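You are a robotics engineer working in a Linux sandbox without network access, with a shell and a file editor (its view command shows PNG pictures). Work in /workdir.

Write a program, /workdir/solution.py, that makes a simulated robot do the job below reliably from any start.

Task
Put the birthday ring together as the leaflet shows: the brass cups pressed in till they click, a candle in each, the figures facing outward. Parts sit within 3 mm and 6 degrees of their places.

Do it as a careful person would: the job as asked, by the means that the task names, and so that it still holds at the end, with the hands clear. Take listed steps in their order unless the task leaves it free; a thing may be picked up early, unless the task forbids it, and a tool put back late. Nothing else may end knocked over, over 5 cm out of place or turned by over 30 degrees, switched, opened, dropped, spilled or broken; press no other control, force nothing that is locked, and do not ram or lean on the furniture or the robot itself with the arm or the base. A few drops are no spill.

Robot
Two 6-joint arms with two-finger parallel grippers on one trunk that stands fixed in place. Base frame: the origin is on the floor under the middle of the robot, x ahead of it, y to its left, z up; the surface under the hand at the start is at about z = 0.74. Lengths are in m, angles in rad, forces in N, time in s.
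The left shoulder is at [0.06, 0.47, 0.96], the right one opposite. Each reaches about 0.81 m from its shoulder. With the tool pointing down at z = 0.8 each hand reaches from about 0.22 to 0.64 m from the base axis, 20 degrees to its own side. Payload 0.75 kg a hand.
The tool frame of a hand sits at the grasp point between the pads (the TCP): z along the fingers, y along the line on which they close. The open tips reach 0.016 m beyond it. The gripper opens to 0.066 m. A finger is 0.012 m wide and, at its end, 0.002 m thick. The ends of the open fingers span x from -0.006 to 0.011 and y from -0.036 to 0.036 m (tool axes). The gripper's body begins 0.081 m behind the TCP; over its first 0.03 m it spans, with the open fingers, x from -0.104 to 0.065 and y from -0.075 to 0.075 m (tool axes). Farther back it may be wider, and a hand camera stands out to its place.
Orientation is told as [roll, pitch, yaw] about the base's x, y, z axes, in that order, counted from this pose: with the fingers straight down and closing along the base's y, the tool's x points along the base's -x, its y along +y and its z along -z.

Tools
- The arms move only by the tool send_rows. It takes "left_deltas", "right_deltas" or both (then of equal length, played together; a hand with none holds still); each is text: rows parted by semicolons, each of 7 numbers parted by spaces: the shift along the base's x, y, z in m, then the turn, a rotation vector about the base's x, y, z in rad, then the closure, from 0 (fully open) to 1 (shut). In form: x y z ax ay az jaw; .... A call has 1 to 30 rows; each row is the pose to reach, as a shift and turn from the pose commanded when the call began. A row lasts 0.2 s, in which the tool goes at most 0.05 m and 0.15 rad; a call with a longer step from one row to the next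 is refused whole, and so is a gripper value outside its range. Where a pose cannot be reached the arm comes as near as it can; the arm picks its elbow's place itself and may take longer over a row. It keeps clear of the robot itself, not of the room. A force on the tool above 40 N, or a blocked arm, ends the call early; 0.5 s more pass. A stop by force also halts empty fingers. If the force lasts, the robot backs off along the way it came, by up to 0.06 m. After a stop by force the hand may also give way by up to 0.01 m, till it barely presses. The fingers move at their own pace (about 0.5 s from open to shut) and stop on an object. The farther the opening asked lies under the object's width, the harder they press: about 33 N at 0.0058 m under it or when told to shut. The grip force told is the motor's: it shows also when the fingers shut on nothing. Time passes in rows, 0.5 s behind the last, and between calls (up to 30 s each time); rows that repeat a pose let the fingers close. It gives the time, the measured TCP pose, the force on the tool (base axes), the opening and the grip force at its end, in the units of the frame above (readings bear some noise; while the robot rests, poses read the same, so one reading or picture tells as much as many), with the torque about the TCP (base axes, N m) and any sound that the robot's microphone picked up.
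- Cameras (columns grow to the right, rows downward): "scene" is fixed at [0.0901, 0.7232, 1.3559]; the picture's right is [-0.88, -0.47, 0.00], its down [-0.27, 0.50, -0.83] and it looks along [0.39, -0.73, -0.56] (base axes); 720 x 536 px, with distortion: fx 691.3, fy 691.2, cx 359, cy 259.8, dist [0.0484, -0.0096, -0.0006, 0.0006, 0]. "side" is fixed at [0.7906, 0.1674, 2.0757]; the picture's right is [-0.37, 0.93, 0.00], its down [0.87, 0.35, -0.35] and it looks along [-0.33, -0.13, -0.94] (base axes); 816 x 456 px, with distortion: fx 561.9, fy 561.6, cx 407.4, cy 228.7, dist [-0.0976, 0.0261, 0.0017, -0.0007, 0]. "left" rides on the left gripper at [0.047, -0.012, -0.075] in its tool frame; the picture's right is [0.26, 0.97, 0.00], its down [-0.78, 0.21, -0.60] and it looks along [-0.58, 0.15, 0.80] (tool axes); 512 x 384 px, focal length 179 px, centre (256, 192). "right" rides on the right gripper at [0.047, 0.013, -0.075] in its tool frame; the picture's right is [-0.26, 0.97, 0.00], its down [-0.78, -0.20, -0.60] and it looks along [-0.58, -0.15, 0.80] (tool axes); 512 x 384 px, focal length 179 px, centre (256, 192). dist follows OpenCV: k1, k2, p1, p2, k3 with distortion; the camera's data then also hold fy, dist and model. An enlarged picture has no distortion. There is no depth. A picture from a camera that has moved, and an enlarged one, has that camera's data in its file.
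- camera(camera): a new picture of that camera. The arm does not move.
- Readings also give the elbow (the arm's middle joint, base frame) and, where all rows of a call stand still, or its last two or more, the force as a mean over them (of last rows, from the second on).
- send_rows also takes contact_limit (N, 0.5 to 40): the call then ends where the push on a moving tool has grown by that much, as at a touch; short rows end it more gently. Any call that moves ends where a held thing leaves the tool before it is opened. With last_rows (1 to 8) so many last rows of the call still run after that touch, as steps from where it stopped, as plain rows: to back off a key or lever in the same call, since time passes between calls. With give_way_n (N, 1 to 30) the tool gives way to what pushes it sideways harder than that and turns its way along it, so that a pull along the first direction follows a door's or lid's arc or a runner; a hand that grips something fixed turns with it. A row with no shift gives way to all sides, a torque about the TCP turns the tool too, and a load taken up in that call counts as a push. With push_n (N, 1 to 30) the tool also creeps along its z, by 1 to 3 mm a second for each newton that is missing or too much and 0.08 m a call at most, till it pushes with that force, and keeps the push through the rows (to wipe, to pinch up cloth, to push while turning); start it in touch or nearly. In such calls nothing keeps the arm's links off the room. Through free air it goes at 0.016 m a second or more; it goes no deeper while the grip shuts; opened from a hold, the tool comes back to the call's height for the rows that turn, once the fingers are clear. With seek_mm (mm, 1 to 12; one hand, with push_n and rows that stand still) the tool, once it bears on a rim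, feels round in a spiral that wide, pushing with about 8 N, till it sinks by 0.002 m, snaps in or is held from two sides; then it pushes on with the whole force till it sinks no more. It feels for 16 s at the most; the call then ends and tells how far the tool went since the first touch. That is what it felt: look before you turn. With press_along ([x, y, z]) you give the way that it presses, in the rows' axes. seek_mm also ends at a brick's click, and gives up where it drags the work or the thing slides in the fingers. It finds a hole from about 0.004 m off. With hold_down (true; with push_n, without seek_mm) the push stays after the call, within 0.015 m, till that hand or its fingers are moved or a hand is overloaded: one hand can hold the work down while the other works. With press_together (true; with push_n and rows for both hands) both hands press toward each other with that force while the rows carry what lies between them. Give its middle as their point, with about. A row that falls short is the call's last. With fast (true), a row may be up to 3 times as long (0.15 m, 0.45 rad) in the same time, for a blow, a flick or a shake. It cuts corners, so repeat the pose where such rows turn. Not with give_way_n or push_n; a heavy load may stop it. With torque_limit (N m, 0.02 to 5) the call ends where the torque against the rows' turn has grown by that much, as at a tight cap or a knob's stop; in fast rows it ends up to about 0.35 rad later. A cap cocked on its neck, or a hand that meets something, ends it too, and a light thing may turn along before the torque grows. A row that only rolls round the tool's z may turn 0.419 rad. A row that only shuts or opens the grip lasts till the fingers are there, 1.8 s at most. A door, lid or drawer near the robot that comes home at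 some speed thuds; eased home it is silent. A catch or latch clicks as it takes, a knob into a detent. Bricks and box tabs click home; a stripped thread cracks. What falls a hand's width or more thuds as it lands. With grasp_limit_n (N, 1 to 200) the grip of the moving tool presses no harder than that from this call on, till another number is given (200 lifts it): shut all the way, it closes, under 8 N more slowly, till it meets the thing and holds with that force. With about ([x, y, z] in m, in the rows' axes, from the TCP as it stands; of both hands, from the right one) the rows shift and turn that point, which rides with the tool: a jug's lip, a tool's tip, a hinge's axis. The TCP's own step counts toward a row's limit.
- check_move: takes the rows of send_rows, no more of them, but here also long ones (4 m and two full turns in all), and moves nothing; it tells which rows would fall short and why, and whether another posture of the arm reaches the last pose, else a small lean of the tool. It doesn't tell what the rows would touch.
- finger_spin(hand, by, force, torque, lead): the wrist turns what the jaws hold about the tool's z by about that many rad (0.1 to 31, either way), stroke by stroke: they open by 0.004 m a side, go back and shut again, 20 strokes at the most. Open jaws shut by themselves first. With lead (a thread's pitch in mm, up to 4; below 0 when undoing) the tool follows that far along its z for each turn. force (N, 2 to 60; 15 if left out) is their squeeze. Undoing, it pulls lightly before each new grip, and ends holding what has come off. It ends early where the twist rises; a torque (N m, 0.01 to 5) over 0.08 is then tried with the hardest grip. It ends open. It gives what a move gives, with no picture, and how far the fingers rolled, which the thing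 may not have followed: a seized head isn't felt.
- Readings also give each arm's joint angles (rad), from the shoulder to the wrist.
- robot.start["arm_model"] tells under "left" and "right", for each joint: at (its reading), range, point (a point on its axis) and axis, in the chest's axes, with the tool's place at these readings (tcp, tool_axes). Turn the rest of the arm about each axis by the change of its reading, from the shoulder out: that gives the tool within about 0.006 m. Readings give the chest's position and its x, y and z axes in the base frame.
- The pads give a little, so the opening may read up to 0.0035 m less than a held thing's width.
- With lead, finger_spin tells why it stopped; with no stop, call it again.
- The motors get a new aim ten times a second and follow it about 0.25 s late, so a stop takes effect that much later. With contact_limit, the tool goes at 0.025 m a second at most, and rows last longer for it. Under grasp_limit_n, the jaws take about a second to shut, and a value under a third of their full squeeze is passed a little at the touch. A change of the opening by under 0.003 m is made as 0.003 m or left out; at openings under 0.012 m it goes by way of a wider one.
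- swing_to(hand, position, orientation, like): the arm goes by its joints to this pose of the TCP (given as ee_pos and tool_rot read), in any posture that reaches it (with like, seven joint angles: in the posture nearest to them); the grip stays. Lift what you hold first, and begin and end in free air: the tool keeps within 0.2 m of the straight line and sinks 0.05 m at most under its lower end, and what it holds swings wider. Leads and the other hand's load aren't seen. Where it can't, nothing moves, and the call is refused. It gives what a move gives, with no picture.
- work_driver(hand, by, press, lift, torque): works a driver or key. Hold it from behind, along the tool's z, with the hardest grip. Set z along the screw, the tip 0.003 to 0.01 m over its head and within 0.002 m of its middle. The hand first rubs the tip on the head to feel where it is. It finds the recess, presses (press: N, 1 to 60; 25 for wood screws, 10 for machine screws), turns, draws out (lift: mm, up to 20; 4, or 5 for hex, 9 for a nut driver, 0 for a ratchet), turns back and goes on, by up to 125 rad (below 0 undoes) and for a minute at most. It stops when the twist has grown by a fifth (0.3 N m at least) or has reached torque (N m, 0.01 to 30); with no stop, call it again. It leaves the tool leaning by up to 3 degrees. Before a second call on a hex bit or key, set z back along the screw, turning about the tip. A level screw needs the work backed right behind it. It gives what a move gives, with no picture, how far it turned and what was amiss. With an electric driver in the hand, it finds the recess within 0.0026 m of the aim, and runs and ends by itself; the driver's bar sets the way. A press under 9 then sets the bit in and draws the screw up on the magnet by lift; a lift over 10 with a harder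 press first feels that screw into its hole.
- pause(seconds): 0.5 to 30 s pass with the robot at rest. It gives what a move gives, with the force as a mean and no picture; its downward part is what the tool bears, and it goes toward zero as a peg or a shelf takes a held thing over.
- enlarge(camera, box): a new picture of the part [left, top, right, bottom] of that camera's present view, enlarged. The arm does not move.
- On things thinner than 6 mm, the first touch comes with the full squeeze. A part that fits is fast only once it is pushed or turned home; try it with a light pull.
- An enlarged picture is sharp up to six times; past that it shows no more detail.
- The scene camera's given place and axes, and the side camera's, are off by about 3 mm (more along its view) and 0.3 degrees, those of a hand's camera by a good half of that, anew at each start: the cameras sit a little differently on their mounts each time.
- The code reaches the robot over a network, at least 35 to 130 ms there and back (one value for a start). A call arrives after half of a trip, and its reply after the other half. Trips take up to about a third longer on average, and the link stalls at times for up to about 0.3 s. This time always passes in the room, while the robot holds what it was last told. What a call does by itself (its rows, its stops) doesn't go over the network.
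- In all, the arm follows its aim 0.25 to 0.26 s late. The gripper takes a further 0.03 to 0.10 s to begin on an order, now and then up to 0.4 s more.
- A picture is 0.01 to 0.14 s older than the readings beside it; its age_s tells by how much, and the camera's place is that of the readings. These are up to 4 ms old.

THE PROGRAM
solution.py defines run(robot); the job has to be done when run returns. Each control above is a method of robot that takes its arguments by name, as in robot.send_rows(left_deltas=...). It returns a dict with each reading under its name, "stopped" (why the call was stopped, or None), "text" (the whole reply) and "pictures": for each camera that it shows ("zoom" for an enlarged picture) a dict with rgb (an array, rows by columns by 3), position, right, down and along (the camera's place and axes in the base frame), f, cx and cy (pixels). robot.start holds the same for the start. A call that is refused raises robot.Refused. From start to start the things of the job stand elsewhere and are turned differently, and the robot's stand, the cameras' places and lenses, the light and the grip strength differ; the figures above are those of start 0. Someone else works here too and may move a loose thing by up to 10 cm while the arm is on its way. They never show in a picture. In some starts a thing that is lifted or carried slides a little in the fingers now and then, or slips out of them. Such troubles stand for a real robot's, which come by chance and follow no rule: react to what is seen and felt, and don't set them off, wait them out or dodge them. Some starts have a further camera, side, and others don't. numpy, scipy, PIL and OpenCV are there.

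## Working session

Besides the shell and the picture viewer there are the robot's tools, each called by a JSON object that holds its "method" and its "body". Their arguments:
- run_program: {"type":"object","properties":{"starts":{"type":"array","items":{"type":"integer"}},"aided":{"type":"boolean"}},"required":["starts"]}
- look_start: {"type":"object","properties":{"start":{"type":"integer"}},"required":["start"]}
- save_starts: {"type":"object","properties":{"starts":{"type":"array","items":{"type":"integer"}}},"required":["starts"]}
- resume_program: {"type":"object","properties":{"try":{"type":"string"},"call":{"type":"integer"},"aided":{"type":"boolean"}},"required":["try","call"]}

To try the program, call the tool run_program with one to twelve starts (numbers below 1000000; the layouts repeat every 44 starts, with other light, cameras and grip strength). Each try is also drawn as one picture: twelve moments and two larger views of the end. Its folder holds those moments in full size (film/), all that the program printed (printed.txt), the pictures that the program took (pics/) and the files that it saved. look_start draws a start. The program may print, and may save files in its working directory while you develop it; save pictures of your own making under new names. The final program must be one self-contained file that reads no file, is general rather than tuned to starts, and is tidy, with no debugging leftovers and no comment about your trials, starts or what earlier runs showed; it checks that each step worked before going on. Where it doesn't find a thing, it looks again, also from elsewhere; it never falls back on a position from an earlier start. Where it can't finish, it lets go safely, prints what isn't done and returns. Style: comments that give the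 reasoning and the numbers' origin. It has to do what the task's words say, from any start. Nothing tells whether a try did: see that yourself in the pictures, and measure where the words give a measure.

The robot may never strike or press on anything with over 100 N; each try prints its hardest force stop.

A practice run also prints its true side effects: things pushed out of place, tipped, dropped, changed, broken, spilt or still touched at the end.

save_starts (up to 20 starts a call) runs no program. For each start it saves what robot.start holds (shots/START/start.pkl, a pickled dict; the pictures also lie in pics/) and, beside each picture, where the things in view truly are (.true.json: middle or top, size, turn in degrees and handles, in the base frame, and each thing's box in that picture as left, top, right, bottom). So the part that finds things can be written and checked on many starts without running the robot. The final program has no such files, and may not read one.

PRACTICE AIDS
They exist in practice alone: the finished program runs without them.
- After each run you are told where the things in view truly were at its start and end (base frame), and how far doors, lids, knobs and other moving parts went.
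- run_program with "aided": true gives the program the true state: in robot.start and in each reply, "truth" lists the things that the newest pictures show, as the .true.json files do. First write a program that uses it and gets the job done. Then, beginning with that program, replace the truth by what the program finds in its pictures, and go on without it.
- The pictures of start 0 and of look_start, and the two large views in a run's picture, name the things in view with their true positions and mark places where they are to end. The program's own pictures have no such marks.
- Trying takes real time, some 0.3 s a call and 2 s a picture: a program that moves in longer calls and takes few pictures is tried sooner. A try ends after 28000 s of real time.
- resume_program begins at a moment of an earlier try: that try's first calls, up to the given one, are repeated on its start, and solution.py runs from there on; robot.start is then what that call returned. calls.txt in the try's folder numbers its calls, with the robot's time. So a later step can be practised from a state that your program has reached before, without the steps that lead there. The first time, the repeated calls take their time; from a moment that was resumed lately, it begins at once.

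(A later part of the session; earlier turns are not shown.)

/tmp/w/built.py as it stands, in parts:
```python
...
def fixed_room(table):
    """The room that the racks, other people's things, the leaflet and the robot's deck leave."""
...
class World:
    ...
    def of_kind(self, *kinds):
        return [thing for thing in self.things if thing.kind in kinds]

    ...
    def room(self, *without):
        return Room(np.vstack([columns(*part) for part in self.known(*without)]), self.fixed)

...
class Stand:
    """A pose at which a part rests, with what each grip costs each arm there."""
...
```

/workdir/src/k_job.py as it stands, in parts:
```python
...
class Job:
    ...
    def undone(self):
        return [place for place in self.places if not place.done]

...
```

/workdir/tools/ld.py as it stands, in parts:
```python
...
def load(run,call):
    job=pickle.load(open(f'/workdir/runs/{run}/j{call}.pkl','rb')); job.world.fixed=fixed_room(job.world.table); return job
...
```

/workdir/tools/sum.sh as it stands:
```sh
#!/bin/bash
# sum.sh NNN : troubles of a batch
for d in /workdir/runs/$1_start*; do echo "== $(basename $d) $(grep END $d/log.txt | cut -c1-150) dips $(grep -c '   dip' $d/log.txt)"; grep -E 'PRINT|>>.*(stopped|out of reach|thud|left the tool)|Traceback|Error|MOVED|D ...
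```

```bash
cd /workdir && tools/sum.sh 056; for d in runs/056_start*; do echo "== $d"; grep -E "RING|DRAW|let go, moved" $d/log.txt | cut -c1-170; done; cat /tmp/w/ends.py | tail -40
```

```text
== 056_start265 END 762 t 1088.0 cpu 78 [] dips 31
== 056_start271 END 616 t 863.5 cpu 73 [] dips 26
      1     >> 323 send_rows stopped in row 8 (right hand): the force on the tool passed its limit at 40 N (the readings are from after th
      1     >> 353 send_rows stopped in row 8 (right hand): the force on the tool passed its limit at 40 N (the readings are from after th
== 056_start272 END 808 t 1151.4 cpu 86 [] dips 34
== 056_start274 END 748 t 1209.8 cpu 92 [] dips 29
      1  the cup is not where it was.
== 056_start277 END 750 t 1084.2 cpu 79 [] dips 28
      1 MOVED 123 ring quarter [0.572, 0.09, 0.749] tilt 0 from belief 27 mm
      1     >> 123 send_rows stopped in row 7 (left hand): the held thing left the tool; the commanded pose is now the measured one
      1  the blue quarter slipped out of the fingers.
== 056_start278 END 797 t 1153.5 cpu 81 [] dips 32
      1     >> 457 send_rows stopped in row 7 (right hand): the force on the tool passed its limit at 40 N (the readings are from after th
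== 056_start280 END 715 t 1017.1 cpu 80 [] dips 28
== 056_start282 END 706 t 1028.4 cpu 76 [] dips 25
      1     >> 343 send_rows stopped in row 8 (right hand): the force on the tool passed its limit at 40 N (the readings are from after th
== 056_start288 END 740 t 1096.9 cpu 89 [] dips 26
      1  the yellow quarter cannot be reached by the fingers.
== 056_start301 END 756 t 1067.3 cpu 83 [] dips 31
      1 MOVED 123 ring quarter [0.449, 0.147, 0.749] tilt 0 from belief 52 mm
      1 MOVED 124 ring quarter [0.444, 0.143, 0.749] tilt 0 from belief 59 mm
      1  the green quarter is not where it was.
== 056_start306 END 759 t 1051.2 cpu 79 [] dips 30
== 056_start307 END 815 t 1160.0 cpu 87 [] dips 34
      1 MOVED 433 brass candle cup [0.45, -0.302, 0.752] tilt 0 from belief 70 mm
      1  the cup is not where it was.
== runs/056_start265
  RING call 198 worst 1.9 yellow dx   1.9 dy   0.1 yaw  0.07 skew -0.98
  DRAW yellow [-1.6 -1.  -0. ]
   let go, moved since grasp [ 0.1 -1.8  0.1 -6.9 -3.5 16. ]
  RING call 217 worst 2.1 yellow dx   2.1 dy   0.2 yaw  0.09 skew -1.08
  DRAW yellow [-1.8 -1.1 -0. ]
   let go, moved since grasp [-1.7 -1.5  0.1  7.6  2.4  4.1]
  RING call 233 worst 0.9 yellow dx  -0.6 dy   0.6 yaw -0.02 skew  0.11
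  RING call 437 worst 0.8 yellow dx   0.2 dy   0.4 yaw -0.20 skew -0.06
  RING call 598 worst 3.6 yellow dx   3.5 dy   0.2 yaw  0.42 skew -2.24
  DRAW yellow [-2.9 -1.9 -0. ]
   let go, moved since grasp [-5.1  0.4  0.2 12.9  5.5 20. ]
  RING call 621 worst 1.6 yellow dx   1.1 dy   1.1 yaw -0.26 skew -0.62
  RING call 676 worst 1.6 yellow dx   1.3 dy   0.8 yaw -0.09 skew -0.60
  DRAW yellow [-1.1 -0.7 -0. ]
   let go, moved since grasp [-0.8 -0.7  0.   7.9 -1.5  2. ]
  RING call 694 worst 1.2 yellow dx   0.8 dy  -0.5 yaw -0.40 skew -0.32
  RING call 729 worst 1.4 yellow dx  -0.8 dy  -0.5 yaw  0.44 skew  0.10
  RING call 756 worst 1.3 yellow dx   0.2 dy   0.0 yaw  0.01 skew -0.21
== runs/056_start271
  RING call 201 worst 1.5 yellow dx  -1.3 dy   0.8 yaw  0.04 skew  0.60
  DRAW yellow [ 1.3 -0.  -0. ]
   let go, moved since grasp [-1.2  1.   0.3 -0.6  4.4  1.5]
  RING call 217 worst 1.2 yellow dx  -0.2 dy   1.2 yaw -0.11 skew  0.41
  RING call 401 worst 1.3 yellow dx  -1.0 dy   0.6 yaw  0.33 skew  0.45
  RING call 516 worst 1.1 yellow dx  -0.6 dy   0.5 yaw  0.90 skew -0.35
  RING call 546 worst 1.2 yellow dx  -0.6 dy  -0.2 yaw  0.68 skew -0.02
  RING call 578 worst 1.1 yellow dx  -0.7 dy  -0.1 yaw  0.76 skew -0.07
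  RING call 611 worst 1.4 yellow dx   0.8 dy   0.2 yaw  0.71 skew -0.76
== runs/056_start272
  RING call 207 worst 0.7 yellow dx  -0.2 dy   0.5 yaw  0.01 skew -0.12
  RING call 402 worst 1.2 yellow dx  -1.1 dy   0.4 yaw  0.37 skew  0.00
  RING call 562 worst 2.3 yellow dx  -2.2 dy   0.8 yaw  0.13 skew  0.97
  DRAW yellow [-1.1 -1.8  0. ]
   let go, moved since grasp [-2.4 -3.3  0.6  0.5 -1.  -0.4]
  RING call 580 worst 2.0 yellow dx   1.6 dy   0.8 yaw -0.73 skew -0.29
  DRAW yellow [ 0.8  1.4 -0. ]
   let go, moved since grasp [ 0.8 -0.3  0.1 -2.4  7.9  3.1]
  RING call 602 worst 2.5 yellow dx  -0.1 dy   2.2 yaw -0.70 skew  0.57
  RING call 632 worst 1.9 yellow dx  -1.7 dy   0.8 yaw -0.27 skew  0.64
  DRAW yellow [-0.9 -1.4  0. ]
   let go, moved since grasp [-1.6 -1.3  0.4  0.4 -0.9 -0.2]
  RING call 650 worst 2.1 yellow dx   2.0 dy   0.1 yaw -0.58 skew -0.45
  DRAW yellow [ 1.   1.7 -0. ]
   let go, moved since grasp [ 0.9  1.7  1.   6.8 -7.4 -6.4]
  RING call 666 worst 1.5 yellow dx  -0.8 dy   0.7 yaw -0.79 skew  0.77
  RING call 699 worst 1.1 yellow dx   0.1 dy   0.4 yaw -0.93 skew  0.56
  RING call 730 worst 2.1 yellow dx  -1.9 dy   0.6 yaw  0.64 skew  0.36
  DRAW yellow [-1.  -1.6  0. ]
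   let go, moved since grasp [-1.4  0.2  1.3 -6.6  0.6 -2.2]
  RING call 750 worst 1.7 yellow dx   1.5 dy   0.2 yaw -0.34 skew -0.58
  DRAW yellow [ 0.8  1.3 -0. ]
   let go, moved since grasp [-0.3  1.2 -0.1  4.4  0.5 -2. ]
  RING call 767 worst 1.5 yellow dx   1.3 dy  -0.2 yaw -0.59 skew -0.35
  DRAW yellow [ 0.7  1.1 -0. ]
   let go, moved since grasp [ 1.9  3.   4.1 -0.9  5.5  0.4]
  RING call 785 worst 3.5 yellow dx  -3.0 dy   1.4 yaw -0.69 skew  1.81
  DRAW yellow [-1.6 -2.6  0. ]
   let go, moved since grasp [-2.  -2.4  1.6 -1.1  1.6  0.8]
  RING call 801 worst 2.0 yellow dx  -0.6 dy   1.4 yaw -0.86 skew  0.66
== runs/056_start274
  RING call 176 worst 1.9 yellow dx   1.6 dy  -0.3 yaw -0.17 skew -0.69
  DRAW yellow [-0.8 -1.4 -0. ]
   let go, moved since grasp [ 0.2 -1.9  0.1  3.2  1.8  0.6]
  RING call 193 worst 0.9 yellow dx  -0.3 dy   0.2 yaw -0.14 skew -0.02
  RING call 403 worst 1.5 yellow dx  -1.3 dy   0.7 yaw  0.32 skew  0.46
  DRAW yellow [0.6 1.1 0. ]
   let go, moved since grasp [ 1.1  1.   0.1  2.1  1.8 -4.5]
  RING call 421 worst 1.3 yellow dx   1.2 dy  -0.2 yaw -0.76 skew -0.22
  RING call 540 worst 1.8 yellow dx   1.6 dy   0.8 yaw  0.07 skew -1.43
  DRAW yellow [-0.8 -1.3 -0. ]
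   let go, moved since grasp [-2.4  0.7 -0.2  5.9  4.2 -0.9]
  RING call 558 worst 1.6 yellow dx  -0.2 dy   1.4 yaw -0.35 skew  0.14
  RING call 593 worst 2.0 yellow dx  -0.1 dy   2.0 yaw  0.26 skew  0.30
  RING call 659 worst 2.0 yellow dx  -1.5 dy   1.2 yaw -0.41 skew  0.95
  DRAW yellow [0.8 1.2 0. ]
   let go, moved since grasp [-0.1  3.5 -0.3  1.5  2.  -3.1]
  RING call 677 worst 2.1 yellow dx   1.7 dy   1.1 yaw -0.45 skew -0.33
  DRAW yellow [-0.9 -1.4 -0. ]
   let go, moved since grasp [-1.2 -1.8 -0.   5.   2.2 -3.3]
  RING call 694 worst 1.0 yellow dx   0.5 dy   0.5 yaw -0.86 skew  0.29
  RING call 742 worst 1.1 yellow dx   0.8 dy   0.6 yaw -0.49 skew -0.17
== runs/056_start277
  RING call 266 worst 2.4 yellow dx  -0.3 dy   1.3 yaw -0.27 skew -0.40
  RING call 476 worst 1.8 yellow dx  -1.6 dy   0.4 yaw  0.04 skew  0.19
  DRAW yellow [-0.  -1.6  0. ]
   let go, moved since grasp [-0.8 -0.9  0.8 -6.5  4.2  3.3]
  RING call 495 worst 1.7 yellow dx  -0.6 dy  -0.3 yaw -0.25 skew -0.22
  RING call 620 worst 3.1 yellow dx  -3.1 dy   0.3 yaw -0.18 skew  1.30
  DRAW yellow [-0.  -3.1  0. ]
   let go, moved since grasp [ -2.5  -4.6   0.4 -10.5   3.   -2.1]
  RING call 640 worst 1.2 yellow dx   0.3 dy  -0.9 yaw -0.24 skew -0.18
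  RING call 683 worst 1.4 yellow dx  -0.5 dy  -0.2 yaw -0.25 skew -0.18
  RING call 710 worst 1.2 yellow dx  -0.3 dy   0.3 yaw -0.26 skew  0.03
  RING call 739 worst 1.9 yellow dx   0.1 dy   0.5 yaw -0.31 skew -0.21
== runs/056_start278
  RING call 240 worst 2.2 yellow dx  -1.9 dy   1.1 yaw -0.05 skew  0.93
  DRAW yellow [-1.7 -0.9  0. ]
   let go, moved since grasp [-1.6 -0.7  0.3  2.1 -7.   0.5]
  RING call 267 worst 1.8 yellow dx   1.8 dy   0.5 yaw -0.29 skew -0.54
  DRAW yellow [ 1.5  0.9 -0. ]
   let go, moved since grasp [ 1.7  0.6  0.2 -2.3  2.   1.4]
  RING call 287 worst 0.5 yellow dx   0.1 dy   0.0 yaw -0.35 skew  0.31
  RING call 465 worst 0.7 yellow dx  -0.1 dy   0.3 yaw -0.22 skew  0.36
  RING call 580 worst 2.4 yellow dx  -1.6 dy  -0.6 yaw  0.09 skew  0.10
  DRAW yellow [-1.4 -0.8  0. ]
   let go, moved since grasp [-2.7 -0.2  0.4 -5.6  6.7 -1.7]
  RING call 598 worst 1.8 yellow dx   1.7 dy   0.3 yaw -0.14 skew -0.75
  DRAW yellow [ 1.5  0.9 -0. ]
   let go, moved since grasp [ 1.3  1.3  0.3 -2.9  9.9  4. ]
  RING call 617 worst 1.5 yellow dx   1.4 dy  -0.1 yaw -0.16 skew -0.44
  DRAW yellow [ 1.2  0.7 -0. ]
   let go, moved since grasp [ 1.4  1.  -0.  -3.7  5.   1.5]
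  RING call 635 worst 1.6 yellow dx  -1.3 dy   0.9 yaw  0.28 skew  0.52
  DRAW yellow [-1.2 -0.7  0. ]
   let go, moved since grasp [-2.  -0.5  1.1 -2.2 -2.8 -0.1]
  RING call 654 worst 1.9 yellow dx   1.7 dy   0.7 yaw -0.00 skew -0.86
  RING call 689 worst 2.2 yellow dx   2.2 dy   0.0 yaw -0.44 skew -0.81
  DRAW yellow [ 1.9  1.1 -0. ]
   let go, moved since grasp [ 0.5 -0.1 -0.1 -3.8  4.9  4.3]
  RING call 708 worst 1.1 yellow dx   0.8 dy   0.6 yaw -0.15 skew -0.00
  RING call 739 worst 2.1 yellow dx   1.9 dy  -0.2 yaw -0.68 skew -0.20
  DRAW yellow [ 1.6  1.  -0. ]
   let go, moved since grasp [ 1.5  2.6  1.1 -6.7  5.   7.8]
  RING call 761 worst 0.8 yellow dx  -0.6 dy   0.1 yaw -0.11 skew  0.20
  RING call 791 worst 1.4 yellow dx  -0.9 dy   0.6 yaw -0.33 skew  0.68
== runs/056_start280
  RING call 221 worst 4.3 yellow dx  -4.3 dy   0.7 yaw  0.35 skew  1.90
  DRAW yellow [-4.3  0.1  0. ]
   let go, moved since grasp [-6.4 -0.4  0.2 -6.5  6.3 -2.8]
  RING call 240 worst 2.4 yellow dx   2.4 dy   0.5 yaw -0.03 skew -0.84
  DRAW yellow [ 2.4 -0.  -0. ]
   let go, moved since grasp [ 3.1 -0.7  0.4 -7.1  7.  -0.1]
  RING call 256 worst 1.5 yellow dx  -0.3 dy   0.8 yaw -0.16 skew  0.38
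  RING call 453 worst 1.2 yellow dx   0.6 dy   0.3 yaw -0.04 skew -0.16
  RING call 572 worst 1.4 yellow dx   1.2 dy  -0.4 yaw -0.35 skew -0.28
  DRAW yellow [ 1.2  0.  -0. ]
   let go, moved since grasp [ 1.1 -0.8  0.3 -3.   3.8 -0.9]
  RING call 591 worst 1.4 yellow dx   0.8 dy   1.0 yaw -0.23 skew -0.04
  RING call 628 worst 1.4 yellow dx   0.9 dy   1.0 yaw -0.11 skew -0.17
  RING call 662 worst 2.1 yellow dx  -1.4 dy   1.5 yaw  0.14 skew  0.82
  DRAW yellow [-1.4 -0.   0. ]
   let go, moved since grasp [ -0.6   0.9   0.5 -10.6   2.7   4.1]
  RING call 681 worst 0.9 yellow dx   0.5 dy   0.6 yaw  0.09 skew -0.19
  RING call 709 worst 1.3 yellow dx   1.1 dy   0.1 yaw -0.23 skew -0.32
== runs/056_start282
  RING call 213 worst 0.8 yellow dx   0.6 dy   0.3 yaw  0.11 skew -0.35
  RING call 430 worst 0.9 yellow dx  -0.4 dy   0.6 yaw  0.13 skew  0.00
  RING call 566 worst 1.7 yellow dx  -0.9 dy   0.7 yaw -0.23 skew  0.54
  RING call 627 worst 0.9 yellow dx   0.2 dy   0.6 yaw -0.38 skew -0.10
  RING call 655 worst 0.9 yellow dx   0.1 dy   0.2 yaw -0.20 skew  0.19
  RING call 700 worst 1.3 yellow dx  -1.1 dy   0.6 yaw  0.35 skew  0.10
== runs/056_start288
  RING call 207 worst 0.9 yellow dx   0.4 dy  -0.1 yaw  0.20 skew -0.48
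  RING call 388 worst 1.7 yellow dx  -1.4 dy   0.8 yaw  0.02 skew  0.45
  DRAW yellow [ 0.7 -1.3 -0. ]
   let go, moved since grasp [ 0.3 -1.8  0.4 -1.   4.8 -1.1]
  RING call 406 worst 0.8 yellow dx  -0.0 dy   0.2 yaw  0.33 skew -0.33
  RING call 538 worst 1.5 yellow dx  -1.4 dy   0.3 yaw  0.73 skew  0.20
  DRAW yellow [ 0.7 -1.2  0. ]
  RING call 596 worst 1.5 yellow dx  -0.7 dy   1.2 yaw -0.06 skew  0.03
  RING call 626 worst 1.2 yellow dx  -0.6 dy   0.7 yaw -0.32 skew  0.08
  RING call 694 worst 2.2 yellow dx  -2.1 dy  -0.0 yaw  0.69 skew  0.34
  DRAW five [ 1.  -1.9 -0. ]
   let go, moved since grasp [-0.1 -1.3 -0.1  0.8 -3.7 -7.8]
  RING call 716 worst 1.7 yellow dx   1.4 dy  -0.4 yaw -0.01 skew -0.44
  DRAW five [-0.7  1.2  0. ]
   let go, moved since grasp [ -1.1   0.5   0.3 -11.6   2.2  -2.5]
  RING call 734 worst 1.1 yellow dx   0.1 dy  -0.6 yaw  0.10 skew -0.25
== runs/056_start301
  RING call 225 worst 2.2 yellow dx   2.2 dy  -0.2 yaw -0.37 skew -0.72
  DRAW yellow [-1.1 -1.9 -0. ]
   let go, moved since grasp [-1.3 -1.3  0.3  4.4  3.3 -5.6]
  RING call 244 worst 1.7 yellow dx   1.6 dy   0.5 yaw -0.52 skew -0.39
  DRAW yellow [-0.8 -1.4 -0. ]
   let go, moved since grasp [-0.3 -1.2  0.7  5.2  4.6  2.5]
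  RING call 260 worst 0.9 yellow dx   0.6 dy   0.3 yaw -0.51 skew  0.18
  RING call 443 worst 0.5 yellow dx  -0.2 dy   0.2 yaw -0.06 skew  0.25
  RING call 574 worst 1.5 yellow dx  -1.4 dy   0.4 yaw  0.40 skew  0.31
  DRAW yellow [0.7 1.2 0. ]
   let go, moved since grasp [ 1.5  1.1  0.2  5.2  1.  -2.3]
  RING call 598 worst 2.1 yellow dx   2.1 dy   0.5 yaw -0.43 skew -0.68
  DRAW yellow [-1.  -1.9 -0. ]
   let go, moved since grasp [-0.3 -1.2 -0.3  3.4  4.8 13.2]
  RING call 619 worst 2.3 yellow dx   2.1 dy   1.0 yaw -0.47 skew -0.61
  DRAW yellow [-0.9 -1.8 -0. ]
   let go, moved since grasp [-0.8 -1.8  0.5  6.9  4.1  0.6]
  RING call 637 worst 1.0 yellow dx   0.4 dy   0.1 yaw -0.36 skew  0.02
  RING call 676 worst 1.1 yellow dx  -0.7 dy   0.6 yaw  0.16 skew  0.49
  RING call 702 worst 1.1 yellow dx  -0.1 dy   1.1 yaw -0.04 skew  0.35
  RING call 731 worst 2.1 yellow dx   2.1 dy   0.2 yaw -0.30 skew -0.66
  DRAW yellow [-0.9 -1.9 -0. ]
   let go, moved since grasp [-0.2 -2.3  0.3  4.4  3.  -6.4]
  RING call 750 worst 1.3 yellow dx   0.8 dy   0.7 yaw -0.40 skew -0.14
== runs/056_start306
  RING call 223 worst 2.0 yellow dx   2.0 dy   0.2 yaw -0.34 skew -0.73
  DRAW yellow [-0. -2. -0.]
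   let go, moved since grasp [-0.  -3.6  0.1 -2.  -2.4  3.7]
  RING call 242 worst 2.5 yellow dx  -2.3 dy  -0.8 yaw  0.56 skew  0.53
  DRAW yellow [0.  2.3 0. ]
   let go, moved since grasp [ 0.3  1.8  0.5 -6.9  2.4  0.6]
  RING call 258 worst 1.4 yellow dx  -0.5 dy  -0.1 yaw  0.42 skew -0.04
  RING call 452 worst 1.4 yellow dx   1.4 dy  -0.2 yaw  0.08 skew -0.74
  DRAW yellow [-0.  -1.4  0. ]
   let go, moved since grasp [-0.1 -2.4 -0.4  1.8 -2.2 -3.4]
  RING call 471 worst 2.1 yellow dx  -1.9 dy  -0.6 yaw  0.37 skew  0.46
  DRAW yellow [ 0.   1.9 -0. ]
   let go, moved since grasp [ 0.5  2.2  0.2 -3.   1.5 -3.6]
  RING call 487 worst 2.2 yellow dx  -1.3 dy  -0.1 yaw  0.16 skew -0.32
  DRAW yellow [ 0.   1.3 -0. ]
   let go, moved since grasp [ 0.   0.9 -0.1  0.   2.1 -2.2]
  RING call 503 worst 1.7 yellow dx   0.9 dy  -1.0 yaw  0.53 skew -0.67
  RING call 622 worst 1.3 yellow dx   0.0 dy   0.1 yaw  0.30 skew -0.12
  RING call 674 worst 1.1 yellow dx   0.7 dy  -0.1 yaw -0.02 skew -0.15
  RING call 725 worst 1.5 yellow dx  -1.0 dy   0.1 yaw  0.46 skew  0.36
  RING call 753 worst 0.9 yellow dx  -0.2 dy   0.4 yaw  0.05 skew  0.14
== runs/056_start307
  RING call 265 worst 2.2 yellow dx   2.1 dy   0.7 yaw  0.16 skew -1.13
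  DRAW yellow [-2.1  0.1  0. ]
   let go, moved since grasp [-3.5 -2.6  0.  -8.3 11.1 13.3]
  RING call 287 worst 1.1 yellow dx  -0.7 dy  -0.5 yaw  0.76 skew -0.42
  RING call 487 worst 2.5 yellow dx   2.4 dy   0.4 yaw  0.36 skew -1.57
  DRAW yellow [-2.4  0.  -0. ]
   let go, moved since grasp [-3.4 -0.4  0.2  5.2 -1.2  5.6]
  RING call 505 worst 2.0 yellow dx  -1.8 dy  -0.5 yaw  0.84 skew  0.04
  DRAW yellow [ 1.8 -0.   0. ]
   let go, moved since grasp [ 0.9 -1.9  0.1 -4.4  3.4  3.5]
  RING call 522 worst 1.1 yellow dx  -1.0 dy  -0.3 yaw  0.59 skew -0.05
  RING call 643 worst 0.9 yellow dx   0.3 dy   0.7 yaw -0.04 skew -0.23
  RING call 679 worst 4.2 yellow dx   3.9 dy   0.9 yaw  0.14 skew -1.68
  DRAW five [-3.9  0.  -0. ]
   let go, moved since grasp [-3.9 -0.1  1.8 13.9  8.1 -1.9]
  RING call 699 worst 1.6 yellow dx  -1.4 dy   0.8 yaw  0.30 skew  0.06
  DRAW five [ 1.4 -0.   0. ]
   let go, moved since grasp [ 0.2  1.   0.8 -2.7  3.4  1.8]
  RING call 717 worst 1.5 yellow dx  -1.0 dy   1.0 yaw  0.52 skew  0.05
  RING call 759 worst 1.0 yellow dx  -0.1 dy  -0.1 yaw -0.54 skew  0.13
  RING call 789 worst 2.3 yellow dx  -2.2 dy   0.7 yaw  0.37 skew  0.83
  DRAW five [2.2 0.  0. ]
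   let go, moved since grasp [ 2.1  0.9  0.1 -3.   5.7  1.6]
  RING call 809 worst 1.2 yellow dx   0.7 dy   0.6 yaw  0.41 skew -0.67
import numpy as np
# blue green yellow red (x y yaw) | five candles (x y) | heart flower five (x y yaw), mm and degrees, from the run's reply
D={220:"358 -78 179 433 -6 -92 362 69 -1 286 -2 89|326 -80 434 -38 437 26 330 73 284 29|283 -33 111 389 -80 22 393 71 156",
222:"274 -35 149 375 -9 -121 350 92 -31 249 67 59|246 -20 361 -37 394 17 325 110 263 95|231 41 -98 300 -53 171 379 78 127",
223:"361 22 -1 285 -51 89 357 -126 179 433 -53 -91|392 24 283 -19 282 -83 389 -128 435 -85|436 -22 111 329 25 20 326 -128 -24",
224:"393 -92 -147 418 11 -59 317 35 33 292 -68 121|368 -111 436 -15 404 40 289 20 274 -42|306 -96 144 421 -77 55 342 54 -169",
225:"275 52 89 346 -23 179 422 49 -91 350 124 -1|273 84 315 -25 378 -26 425 81 382 126|319 126 22 271 20 111 424 17 66",
226:"385 3 -118 355 103 -28 254 72 61 285 -27 152|373 -26 384 91 328 119 237 46 256 -14|312 -43 -5 402 30 -96 268 101 -141",
227:"412 -155 -179 486 -81 -91 413 -8 1 338 -82 90|380 -158 488 -112 489 -49 381 -6 336 -50|336 -113 -68 443 -157 23 444 -5 158",
228:"244 82 62 276 -17 152 375 13 -118 344 113 -28|257 112 247 -4 303 -34 392 40 373 101|318 129 -6 227 56 -96 363 -15 39",
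229:"396 -47 -120 369 54 -30 268 27 60 295 -74 150|383 -76 398 41 343 72 250 1 267 -61|321 -92 -7 414 -21 83 281 56 -142",
231:"285 -7 91 359 -80 -179 433 -5 -90 358 68 1|282 24 328 -83 391 -81 435 27 390 72|326 70 -156 283 -39 -67 435 -36 68",
233:"331 -8 92 409 -78 -176 479 1 -88 402 70 4|328 23 378 -82 440 -78 481 33 433 75|370 71 26 330 -40 115 483 -30 70",
234:"362 3 28 333 -97 119 433 -127 -152 463 -28 -62|390 20 316 -70 345 -126 462 -114 481 -54|451 1 -39 333 -9 -130 406 -144 6"}
w=lambda a,m=360:(a+m/2)%m-m/2
for s,t in D.items():
    q,c,f=[np.array(x.split(),float) for x in t.split('|')]; q=q.reshape(4,3); c=c.reshape(5,2); f=f.reshape(3,3)
    m=q[:,:2].mean(0); y0=q[0,2]+w(q[:,2]-q[0,2]-90*np.arange(4)).mean()
    at=lambda r,a:m+r*np.array([np.cos(np.radians(y0+90+a)),np.sin(np.radians(y0+90+a))])
    d=[np.hypot(*(q[i,:2]-at(73.8,90*i))) for i in range(4)]+[min(np.hypot(*(p-at(82,a))) for p in c) for a in (-22.5,67.5,112.5,202.5,247.5)]
    d+=[np.hypot(*(p[:2]-at(82,a))) for p,a in zip(f,(292.5,22.5,157.5))]
    a=list(w(q[:,2]-y0-90*np.arange(4)))+[w(f[0,2]-y0-292.5,180),w(f[1,2]-y0-22.5,180),w(f[2,2]-y0-337.5)]
    print(s,'worst %.1f mm, %.1f deg'%(max(d),np.abs(a).max()))
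print('in the frame of the blue quarter / of the quarter before')
R=lambda a:np.array([[np.cos(a),-np.sin(a)],[np.sin(a),np.cos(a)]])
for s,t in D.items():
    q,c,f=[np.array(x.split(),float) for x in t.split('|')]; q=q.reshape(4,3); c=c.reshape(5,2); f=f.reshape(3,3)
    holes=np.array([[c[0],f[1,:2]],[c[1],c[2]],[f[2,:2],c[3]],[c[4],f[0,:2]]]); P=[]
    for i in range(4):
        d=holes[i,0]-holes[i,1]; y=np.radians(q[i,2]+w(np.degrees(np.arctan2(d[1],d[0]))-q[i,2])/2)
        P.append((np.mean([q[i,:2]+R(y)@[0,2],holes[i,0]-R(y)@[31.4,0],holes[i,1]+R(y)@[31.4,0]],0),y))
    def err(i,j):
        k=R(np.pi/2*(j-i)); e=[]
        for p in ([31.4,0],[0,0],[-31.4,0]):
            e.append(np.hypot(*(R(-P[i][1])@(P[j][0]+R(P[j][1])@p-P[i][0])-(k@(np.array(p)+[0,75.8])-[0,75.8]))))
        return e
    print(s,'%.1f'%max(max(err(0,j)) for j in (1,2,3)),' '.join('%.1f'%err(i,(i+1)%4)[1] for i in range(4)),'skew %.1f'%np.mean([w(np.degrees(P[i+1][1]-P[i][1])-90)*(-1)**i for i in range(3)]))
```

```bash
cd /workdir; cat > /tmp/w/feas.py <<'E'
import sys,glob,pickle; sys.path[:0]=['/workdir/src','/workdir/tools']
from k_job import *
seen=set()
for f in sorted(glob.glob('/workdir/runs/*/end.pkl'),reverse=True):
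    s=int(f.split('start')[1].split('/')[0])
    try: job=pickle.load(open(f,'rb'))
    except Exception as e: continue
    if job.undone(): continue
    w=job.world
    try: w.fixed=fixed_room(w.table)
    except Exception as e: print(f,e); continue
    out=[]
    for th in (job.places[2].thing,w.of_kind('five')[0]):
        st=Stand(w,th.kind,th.T,w.room(th)); i,j=np.unravel_index(st.costs.argmin(),st.costs.shape)
        out.append('%5.1f lean %3d'%(st.costs.min(),GRIPS[th.kind][j].lean))
    print(f.split('/')[3],s%44,*out)
E
python3 /tmp/w/feas.py; grep -n -B12 -A25 "cannot be reached" runs/056_start288/log.txt | cut -c1-190; sed -n '/def dip/,/def press/p' src/d_arm.py
```

```text
056_start307 43   9.7 lean  -8   4.5 lean  35
056_start306 42   0.7 lean   0   0.3 lean   0
056_start301 37   1.6 lean   0   0.4 lean   0
056_start288 24  41.1 lean  -8   6.7 lean -35
056_start282 18  37.7 lean  -8   6.0 lean -20
056_start280 16   1.7 lean   0   0.4 lean   0
056_start278 14   2.0 lean   0   0.3 lean   0
056_start277 13  37.6 lean -16   1.9 lean -16
056_start274 10   1.6 lean   0   0.4 lean   0
056_start272 8   2.4 lean   0   0.4 lean   0
056_start271 7   9.7 lean  -8   3.3 lean -16
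056_start265 1   1.0 lean   0   0.3 lean   0
054_start4 4   1.6 lean  -8   0.3 lean   0
054_start13 13  37.9 lean  -8   6.4 lean -20
054_start0 0   1.9 lean   0   0.3 lean   0
044_start43 43   9.7 lean  -8   2.6 lean -16
044_start42 42   1.4 lean   0   0.3 lean   0
044_start41 41  10.7 lean -16   1.8 lean -16
044_start40 40   1.6 lean   0   0.4 lean   0
044_start39 39   1.7 lean   0   0.3 lean   0
044_start38 38   1.9 lean   0   0.3 lean   0
044_start37 37   1.7 lean  -8   0.3 lean   0
044_start36 36   4.5 lean   8   0.8 lean  -8
044_start35 35   1.6 lean   0   0.4 lean   0
043_start34 34   1.6 lean   0   0.4 lean   0
043_start33 33   1.6 lean   0   0.4 lean   0
043_start32 32  15.1 lean   8   2.4 lean -16
043_start31 31   2.6 lean  -8   0.3 lean   0
043_start30 30   2.6 lean  -8   0.3 lean   0
043_start29 29   1.7 lean   0   0.3 lean   0
043_start28 28   2.1 lean   0   0.3 lean   0
043_start27 27   1.6 lean   0   0.4 lean   0
043_start26 26   1.6 lean   0   0.4 lean   0
042_start25 25   1.6 lean   0   0.4 lean   0
042_start24 24  39.4 lean  -8   6.7 lean -35
042_start23 23   1.9 lean   0   0.3 lean   0
042_start22 22   1.2 lean   0   0.3 lean   0
042_start21 21   1.7 lean   0   0.3 lean   0
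042_start20 20   9.9 lean  -8   1.3 lean   0
042_start19 19   3.6 lean -16   0.7 lean  -8
042_start18 18  37.2 lean   8   5.8 lean -20
041_start10 10   1.6 lean   0   0.4 lean   0
036_start17 17   1.5 lean   0   0.4 lean   0
036_start16 16   1.7 lean   0   0.4 lean   0
036_start15 15   1.5 lean   0   0.4 lean   0
036_start14 14   1.4 lean  -8   0.3 lean   0
036_start13 13  36.5 lean -16   5.7 lean -20
036_start12 12   1.9 lean   0   0.3 lean   0
036_start11 11   3.3 lean   0   0.8 lean  -8
035_start9 9   1.5 lean   0   0.4 lean   0
035_start8 8   1.6 lean  -8   0.4 lean   0
035_start7 7   9.7 lean  -8   2.7 lean -16
032_start7 7  14.7 lean  -8   2.8 lean -16
032_start6 6   3.5 lean   0   0.3 lean   0
030_start6 6   1.6 lean  -8   0.3 lean   0
030_start5 5   5.2 lean   0   2.0 lean -16
030_start4 4   1.7 lean   0   0.3 lean   0
030_start3 3   1.0 lean   0   0.4 lean   0
026_start4 4   1.7 lean   0   0.3 lean   0
026_start2 2   3.9 lean  -8   0.3 lean   0
026_start1 1   1.5 lean   0   0.4 lean   0
026_start0 0   1.9 lean   0   0.3 lean   0
216-   fit o87 red 0.99/171 [-0.1  0.8  0.   0.2  0.2 -6.4]
217-   fit o88 candle 0.73/102 [ 0.1 -0.2  0.1 -4.7 -0.5 -0.2]
218-   dip 2 calls [-0.1 -0.8 -4.7 -8.6  5.2 -2.6] F [-11.4, -19.7, 0.8]
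219-   sink 3 calls, to seat 9.3 went [  1.1   1.9 -10.4   8.   -4.7   1.1] F [-4.1, -6.7, 10.1]
220-   fit o89 red 0.98/97 [ 0.8  1.3  0.   0.1  0.  -1.9] candle 0.98/81 [ -0.6  -0.7  -0.8 -10.8  11.3  -6.4]
221-  misfit a candle in the red quarter 1.7 mm 0.8 deg
222-SQUARE call 531
223-   fit o90 blue 0.98/517 [-0.9 -0.6  0.  -0.1 -0.1 -5.5] green 0.97/457 [-0.8 -1.4 -0.  -0.3 -0.1  7.1] yellow 0.98/403 [-0.6 -1.1  0.   0.3 -0.3 -1.3] red 0.95/523 [-0.3 -1.  -0.   0.2 
224-  RING call 538 worst 1.5 yellow dx  -1.4 dy   0.3 yaw  0.73 skew  0.20
225-  pick yellow left lean 0 w 44.0 final True  [479.   13.6] -> [479.   13.6] elbow 0.80 0.80 
226-   fit o91 yellow 0.94/283 [ 1.5 -0.1 -0.   0.2 -0.2 -5.5]
227-  DRAW yellow [ 0.7 -1.2  0. ]
228:PRINT Looking again, since the yellow quarter cannot be reached by the fingers.
229-GIVE UP holds False w 57.9
230-FIND AGAIN yellow quarter call 552
231-   find blue 3 [95 84 0.336,-0.067,0.740 t0] [55 26 0.312,-0.002,0.740 t0]
232-   find green 3 [91 80 0.449,-0.099,0.740 t0] [50 11 0.384,-0.113,0.740 t0]
233-   find yellow 3 [92 87 0.480,0.013,0.740 t0] [55 23 0.495,-0.052,0.740 t0]
234-   find red 3 [89 83 0.368,0.046,0.740 t0]
235-STEP call 566 t 863 a five in the yellow quarter ring [408.5 -27.8] 119
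236-   fit o92 five 0.62/150 [-1.7 -3.1 -0.1  0.1 -0.2 -9.6]
237-   fit o93 five 0.90/154 [ -1.2  -2.7  -0.    0.1   0.2 -20.3]
238-  pick five right lean 20 w 25.0 final True  [ 399.9 -187.1] -> [489.8 -17.3] elbow 1.41 0.89 
239-   fit o94 five 0.94/119 [ 0.1 -0.8  0.   0.3  0.2  0.3]
240-   fit o95 five 0.97/80 [-0.2  0.  -0.2  5.   2.7 -1.1]
241-  picked w 22.4 held off [-0.6  0.2  1.1 -3.3 -4.8  0. ]
242-   fit o96 yellow 1.00/221 [ 0.   0.5  0.  -0.1 -0.1 -2.1]
243-   fit o97 five 0.99/82 [ 0.  -0.2 -0.  -2.2 -0.9 -1.2]
244-   dip 2 calls [-0.5 -0.8 -2.4 -9.2  5.6  3.2] F [-15.1, -19.9, 2.1]
245-   sink 2 calls, to seat 7.6 went [ 0.5  0.4 -8.7 -3.3  3.6 -1.4] F [-13.5, -16.6, 9.0]
246-   fit o98 yellow 1.00/201 [ 0.4 -0.1  0.  -0.1 -0.  -3. ] five 0.92/100 [ 0.2 -0.2 -0.2  4.6 -7.2  2.8]
247-  misfit a five in the yellow quarter 0.1 mm 0.5 deg
248-SQUARE call 590
249-   fit o99 blue 0.99/391 [-0.9 -0.3  0.  -0.3  0.2  2.1] green 0.94/668 [-1.  -0.2 -0.1 -0.2 -1.1 -6.8] yellow 0.95/370 [ 0.1 -0.1  0.  -0.3 -0.3 -1.1] red 0.93/352 [-0.7  0.3  0.   0.2 
250-  RING call 596 worst 1.5 yellow dx  -0.7 dy   1.2 yaw -0.06 skew  0.03
251-STEP call 596 t 904 a flower in the blue quarter ring [407.9 -27.6] 119
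252-  pick flower right lean -8 w 12.0 final True  [ 523.6 -124.6] -> [356.9 -91.8] elbow 0.96 1.49 
253-   fit o100 flower 0.99/160 [  0.2  -0.6  -0.    0.1  -0.2 -21.1]
    def dip(self, T, point, span=0.0, height=7 * MM):
        """Lower a point of the tool through where it is at the pose T, true to about 0.7 mm.

        Joints that set off together stick and slip by a millimetre or two. So the waist and the
        elbow line up a little higher, and the shoulder alone goes down. A feature that spans some
        length has to be turned right as well.
        """
        hover = self.joints(T)
        hover[1] += height / self.slopes(point)[2, 1]
        if not self.follow(list(np.linspace(self.q, hover, 5)[1:])):
            return False
        at, used = pose(None, point), [0, 1, 2, 5][:3 + (span > 0)]
        for nudges_left in range(7, -1, -1):
            J, miss = self.slopes(point), difference(T @ at, self.T @ at)
            left = miss - J[:, 1] * miss[2] / J[2, 1]
            if norm(left[:2]) + span * abs(left[5]) < 0.6 * MM + span * 0.004 or not nudges_left:
                break
            step = np.zeros(6)
            step[used] = np.linalg.solve(J[np.ix_(used, used)], miss[used])
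            if not self.nudge(step * (np.abs(step) > [0.0005, 0, 0.001, 0, 0, 0.002]), still=[1, 3, 4]):
                return False
        aim = self.aim_for(np.eye(6)[1] * (miss[2] - 3 * MM) / J[2, 1])
        return self.play([(self.aim + aim) / 2, aim])

    def sink(self, depth):
        """Go straight down, giving way sideways, till something bears the tool or by this depth.

        The arm gives 0.3 mm a newton near its shoulder and 1.2 mm far out; no step presses with
        more than 11 N.
        """
        floor = self.T[2, 3] - depth
        stride = min(8 * MM, 11 * (self.slopes(np.zeros(3))[2] ** 2 / STIFFNESS).sum())
        while self.T[2, 3] > floor:
            before = self.T
            step = self.joints(shifted(before, -UP * stride)) - self.q
            aim = self.aim_for(step * [0, 1, 0, 0, 0, 0]) + step * [1, 0, 1, 1, 1, 1]
            if not self.play([aim - step / 2, aim]):
                return False
            if before[2, 3] - self.T[2, 3] < 0.375 * stride:
                break
        return True

    def press(self, point, force):
```

```bash
cd /workdir && awk '$1>=540 && $1<=553' runs/056_start288/plays.txt | cut -c1-200; sed -n '1,215p' src/d_arm.py
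```

```text
540 r follow 28 q [ 116 -425 1911  -60 1653  130] aim-q [ -4 -20   1  -2   4  -4] tcp [ 289.6 -450.  1082. ] F [9.9, 1.8, 5.1] w 65.9
543 l follow 38 q [  835  1019   793   -10  1335 -2772] aim-q [  0   2 -17  -1   2  -6] tcp [450.   40.7 794.5] F [1.7, -2.8, 4.4] w 57.9
545 l follow 6 q [  831  1078   781   -10  1291 -2773] aim-q [ -4  -1 -11   0  -1  -8] tcp [452.7  40.7 763.7] F [-5.7, 5.0, 6.3] w 57.9
546 l nudge 1 q [  831  1076   786   -11  1284 -2773] aim-q [-5  7  3  1  6  0] tcp [453.2  40.6 763.6] F [0.0, -2.5, 10.1] w 57.9
547 l nudge 1 q [  831  1076   785   -12  1286 -2772] aim-q [-7 14 -5  2 14 -1] tcp [453.1  40.9 763.6] F [10.8, -12.3, 12.3] w 57.9
548 l nudge 1 q [  830  1079   779   -10  1308 -2774] aim-q [-7 19  1 -2  1  1] tcp [451.3  43.6 763.9] F [-16.0, 14.4, 13.8] w 57.9
549 l nudge 1 q [  830  1081   775   -11  1307 -2774] aim-q [  0  22  13   0 -16   0] tcp [452.1  43.  763.8] F [-7.7, 7.8, 17.4] w 57.9
550 l nudge 1 q [  831  1080   778   -12  1285 -2773] aim-q [-2 25 20  2 -6 -1] tcp [454.2  39.9 763.5] F [15.1, -16.2, 19.3] w 57.9
551 l set_jaw 1 q [  831  1079   779   -12  1284 -2773] aim-q [-2 26 19  2 -6 -1] tcp [454.2  40.  763.5] F [14.4, -16.9, 20.4] w 57.9
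552 l follow 8 q [  831  1012   780   -10  1356 -2774] aim-q [  0 -53  -6  -1  -1   1] tcp [452.1  42.1 802.2] F [-1.9, 1.7, -6.8] w 57.9
from c_vision import *


# ---------------------------------------------------------------- the arms
# Link lengths, joint ranges and the camera's mount are those of robot.start["arm_model"] and of
# the robot's description. The left arm is the mirror image of the right one.

UPPER_ARM, FOREARM, WRIST = 0.30585, 0.300, 0.1997
ELBOW_CRANK = 0.19595              # the upper arm's own bend
MOUNT = pose(np.array([[-0.2560, -0.7758, -0.5767], [0.9667, -0.2055, -0.1527],
                       [0.0, -0.5966, 0.8025]]), (0.0472, 0.01245, -0.0755))
# Inside the joints' ranges, and clear of a straight elbow or wrist: with the elbow under 0.75 rad
# its friction alone reads as nearly the 40 N that stop a move.
LOWEST = np.array([-1.3, -1.0, 0.75, -2.2, 0.3, -2.98])
HIGHEST = np.array([2.0, 1.18, 2.7, 2.2, 2.14, 2.98])
EASY_ELBOW = 0.9                   # bent this far, the elbow's friction reads as 30 N at the most
# Friction keeps each joint this far behind its aim (rad), and the arm hangs this far under it,
# with the wrist 0.45 m out. At the shoulder both grow with the reach, by the second row a metre.
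DRAG = np.array([[2.5, 21.0, 10.0, 2.5, 5.5, 4.0], [0, 24.0, 0, 0, 0, 0]]) * 1e-3
SAG = np.array([[0.0, 23.0, 6.0, 0.0, 0.5, 0.0], [0, 53.0, 0, 0, 0, 0]]) * 1e-3
# The torque with which each joint follows its aim (N m per rad), from its lag under a push. The
# elbow's friction bears half of what comes on it, so it counts as twice as stiff as it is.
STIFFNESS = np.array([43.0, 265.0, 450.0, 24.0, 45.0, 10.0])


class Trouble(Exception):
    """A step did not go as planned; the text says how."""


class Arm:
    """One arm. Poses are true ones, as far as errors holds what its readings get wrong."""

    def __init__(self, robot, name):
        self.robot, self.name = robot, name
        self.side = 1 if name == "right" else -1
        self.shoulder = np.array([0.06, -0.47 * self.side, 0.96])
        mirror = np.diag([1.0, self.side, 1.0, 1.0])
        self.mount = mirror @ MOUNT @ np.diag([self.side, 1.0, 1.0, 1.0])
        self.calibrate(np.zeros(18))
        self.drag, self.sag = DRAG.copy(), SAG.copy()
        self.white = np.ones(3, np.float32)
        self.jaw, self.clicked = 0.0, False
        self.frame = robot.start["pictures"][name]     # a whole picture, for the camera's lens
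        self.read(robot.start)
        self.aim, self.stop = self.q, None

    def calibrate(self, errors):
        """Errors: six of the joints' zeros, six of the shoulder's pose, six of the camera's."""
        self.errors = errors
        self.base = nudged(pose(None, self.shoulder), errors[6:12]) @ pose(None, -self.shoulder)
        self.eye = nudged(self.mount, errors[12:])

    def reading(self, q):
        """The tool's pose that the robot reads, or is told, at these joint angles."""
        waist = rot_z(self.side * q[0])
        forearm = waist @ rot_y(q[1] + q[2])
        R = forearm @ rot_z(self.side * q[3]) @ rot_y(q[4]) @ rot_z(self.side * q[5])
        elbow = self.shoulder + waist @ rot_y(q[1] + ELBOW_CRANK)[:, 2] * UPPER_ARM
        return pose(R, elbow + forearm[:, 2] * FOREARM + R[:, 2] * WRIST)

    def angles(self, T, elbow=ELBOW_CRANK):
        """The inverse of reading, elbow up; the wrist stays in the reach of this elbow angle."""
        x, y, z = (T[..., :3, 3] - T[..., :3, 2] * WRIST - self.shoulder).T
        reach = UPPER_ARM ** 2 + FOREARM ** 2 + 2 * UPPER_ARM * FOREARM * np.cos(elbow - ELBOW_CRANK)
        waist, out = np.arctan2(y, x), np.minimum(np.hypot(x, y), np.sqrt(np.abs(reach - z ** 2)))
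        cosine = (out ** 2 + z ** 2 - UPPER_ARM ** 2 - FOREARM ** 2) / (2 * UPPER_ARM * FOREARM)
        bend = np.arccos(np.clip(cosine, -1, 1))
        rise = np.arctan2(out, z) - np.arctan2(FOREARM * np.sin(bend), UPPER_ARM + FOREARM * np.cos(bend))
        M = rot_y(-rise - bend) @ rot_z(-waist) @ T[..., :3, :3]
        return np.stack([self.side * waist, rise - ELBOW_CRANK, bend + ELBOW_CRANK,
                         self.side * np.arctan2(M[..., 1, 2], M[..., 0, 2]),
                         np.arccos(np.clip(M[..., 2, 2], -1, 1)),
                         self.side * np.arctan2(M[..., 2, 1], -M[..., 2, 0])], -1)

    def tool(self, q):
        return self.base @ self.reading(q + self.errors[:6])

    def joints(self, T, elbow=0.5):
        q = self.angles(inverse(self.base) @ T, elbow + self.errors[2]) - self.errors[:6]
        q[..., 5] = wrap(q[..., 5])
        return q

    def reaches(self, T, margin=0.0):
        q = self.joints(T)
        return ((q >= LOWEST + margin) & (q <= HIGHEST - margin)).all(-1)

    @property
    def T(self):
        return self.tool(self.q)

    def read(self, reply):
        # The pose is told in finer steps than the joints are, so the joints are taken from it.
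        roll, pitch, yaw = reply[self.name + "_tool_rot"]
        self.q = self.angles(pose(rot_z(yaw) @ rot_y(pitch) @ rot_x(roll) @ DOWN,
                                  reply[self.name + "_ee_pos"]))
        self.width = reply[self.name + "_gripper_width"]
        self.clicked |= any(sound in str(reply.get("heard")) for sound in ("snap", "click"))
        self.reply = reply

    def swing(self, q):
        """Aim at these joint angles in absolute terms, which rows, being relative, cannot do."""
        T = self.reading(q)
        R = T[:3, :3] @ DOWN
        angles = [np.arctan2(R[2, 1], R[2, 2]), -np.arcsin(R[2, 0]), np.arctan2(R[1, 0], R[0, 0])]
        with contextlib.suppress(self.robot.Refused):
            self.read(self.robot.swing_to(hand=self.name, position=T[:3, 3].tolist(),
                                          orientation=[float(a) for a in angles],
                                          like=np.insert(q, 2, 0.0).tolist()))
            self.aim = self.q if self.reply["stopped"] else q

    def play(self, aims):
        """Send the joints through these aims. Returns whether they ran without a stop."""
        steps = []
        for aim in aims:
            last = steps[-1] if steps else self.aim
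            step = difference(self.reading(aim), self.reading(last))
            count = int(max(norm(step[:3]) / 0.036, norm(step[3:]) / 0.12)) + 1
            steps += [last + (aim - last) * (i + 1) / count for i in range(count)]
        for first in range(0, len(steps), 24):
            chunk, origin = steps[first:first + 24], self.reading(self.aim)
            rows = "; ".join(" ".join(f"{v:.5f}" for v in (*difference(self.reading(q), origin), self.jaw))
                             for q in chunk)
            self.read(self.robot.send_rows(**{self.name + "_deltas": rows}))
            short = "out of reach" in self.reply["text"]
            self.aim, self.stop = chunk[-1], self.reply["stopped"] or "a row fell short" * short
            if self.stop:
                # A stop leaves the aim near where the arm has got to; it is set anew.
                self.aim = self.q
                self.swing(self.aim_for(np.zeros(6)))
                return False
        return True

    def lag(self, q, way):
        """How far each joint's aim is from it while it turns this way (1 or -1) or rests (0)."""
        out = UPPER_ARM * np.sin(q[1] + ELBOW_CRANK) + FOREARM * np.sin(q[1] + q[2])
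        return np.array([1, out - 0.45]) @ (way * self.drag - self.sag)

    def follow(self, path):
        """Move the joints along a path, aiming ahead of it by what their friction holds back."""
        path = np.array(path)
        moves = np.diff(np.vstack([self.q, path]), axis=0)
        way, travelled, aims = np.zeros(6), np.zeros(6), []
        for q, move in zip(path, moves):
            # A joint turns about only for more than the 1.5 mrad step of its encoder.
            travelled = np.where(move * travelled < 0, move, travelled + move)
            way = np.where(np.abs(travelled) > 1.2e-3, np.sign(travelled), way)
            aims.append(q + self.lag(q, way))
        # The slack is taken up first, so that all joints set off together.
        first = path[min(2, len(path) - 1)] - self.q
        if not self.play([self.q + self.lag(self.q, np.sign(first) * (np.abs(first) > 1.2e-3))] + aims):
            return False
        # Each arm has its own friction, which is learnt a little from every move.
        more = np.clip(self.aim - self.q - self.lag(self.q, way), -DRAG[0], DRAG[0]) * np.abs(way)
        self.drag[0] += 0.12 * more * way
        self.sag[0] -= 0.12 * more
        return True

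    def line(self, start, end, step=0.02, elbow=0.5):
        """Joint angles along a straight line between two poses, as near as the arm reaches."""
        whole = difference(end, start)
        count = int(max(norm(whole[:3]) / step, norm(whole[3:]) / 0.1)) + 1
        poses = np.array([nudged(start, whole * (i + 1) / count) for i in range(count)])
        return list(np.clip(self.joints(poses, elbow), LOWEST - 0.08, HIGHEST + 0.04))

    def upward(self, T, height, step=0.02):
        """A line straight up, but drawn in by some millimetres where it would stretch the elbow."""
        return self.line(T, shifted(T, UP * height), step, min(self.joints(T)[2], EASY_ELBOW))

    def glide(self, T, step=0.02):
        return self.follow(self.line(self.T, T, step))

    def lift(self, height):
        return self.follow(self.upward(self.T, height, 0.006))

    def slopes(self, point):
        """How a point of the tool moves, and how the tool turns, with each joint."""
        at = pose(None, point)
        return np.array([difference(self.tool(self.q + step) @ at, self.T @ at)
                         for step in np.eye(6) * 1e-5]).T / 1e-5

    def aim_for(self, step):
        """The aim for a small step; joints that are to stay aim at the middle of their slack."""
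        return self.q + step + self.lag(self.q, np.sign(step))

    def nudge(self, step, still=()):
        """A correction. A joint that rests further behind its aim than expected has that much more
        friction, so the step is added to that aim. The joints named as still keep theirs."""
        aim = self.aim_for(step)
        aim = np.where((self.aim + step - aim) * step > 0, self.aim + step, aim)
        aim[list(still)] = self.aim[list(still)]
        return self.play([aim])

    def relax(self):
        return self.play([self.aim_for(np.zeros(6))])

    def dip(self, T, point, span=0.0, height=7 * MM):
        """Lower a point of the tool through where it is at the pose T, true to about 0.7 mm.

        Joints that set off together stick and slip by a millimetre or two. So the waist and the
        elbow line up a little higher, and the shoulder alone goes down. A feature that spans some
        length has to be turned right as well.
        """
        hover = self.joints(T)
        hover[1] += height / self.slopes(point)[2, 1]
        if not self.follow(list(np.linspace(self.q, hover, 5)[1:])):
            return False
        at, used = pose(None, point), [0, 1, 2, 5][:3 + (span > 0)]
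        for nudges_left in range(7, -1, -1):
            J, miss = self.slopes(point), difference(T @ at, self.T @ at)
            left = miss - J[:, 1] * miss[2] / J[2, 1]
            if norm(left[:2]) + span * abs(left[5]) < 0.6 * MM + span * 0.004 or not nudges_left:
                break
            step = np.zeros(6)
            step[used] = np.linalg.solve(J[np.ix_(used, used)], miss[used])
            if not self.nudge(step * (np.abs(step) > [0.0005, 0, 0.001, 0, 0, 0.002]), still=[1, 3, 4]):
```

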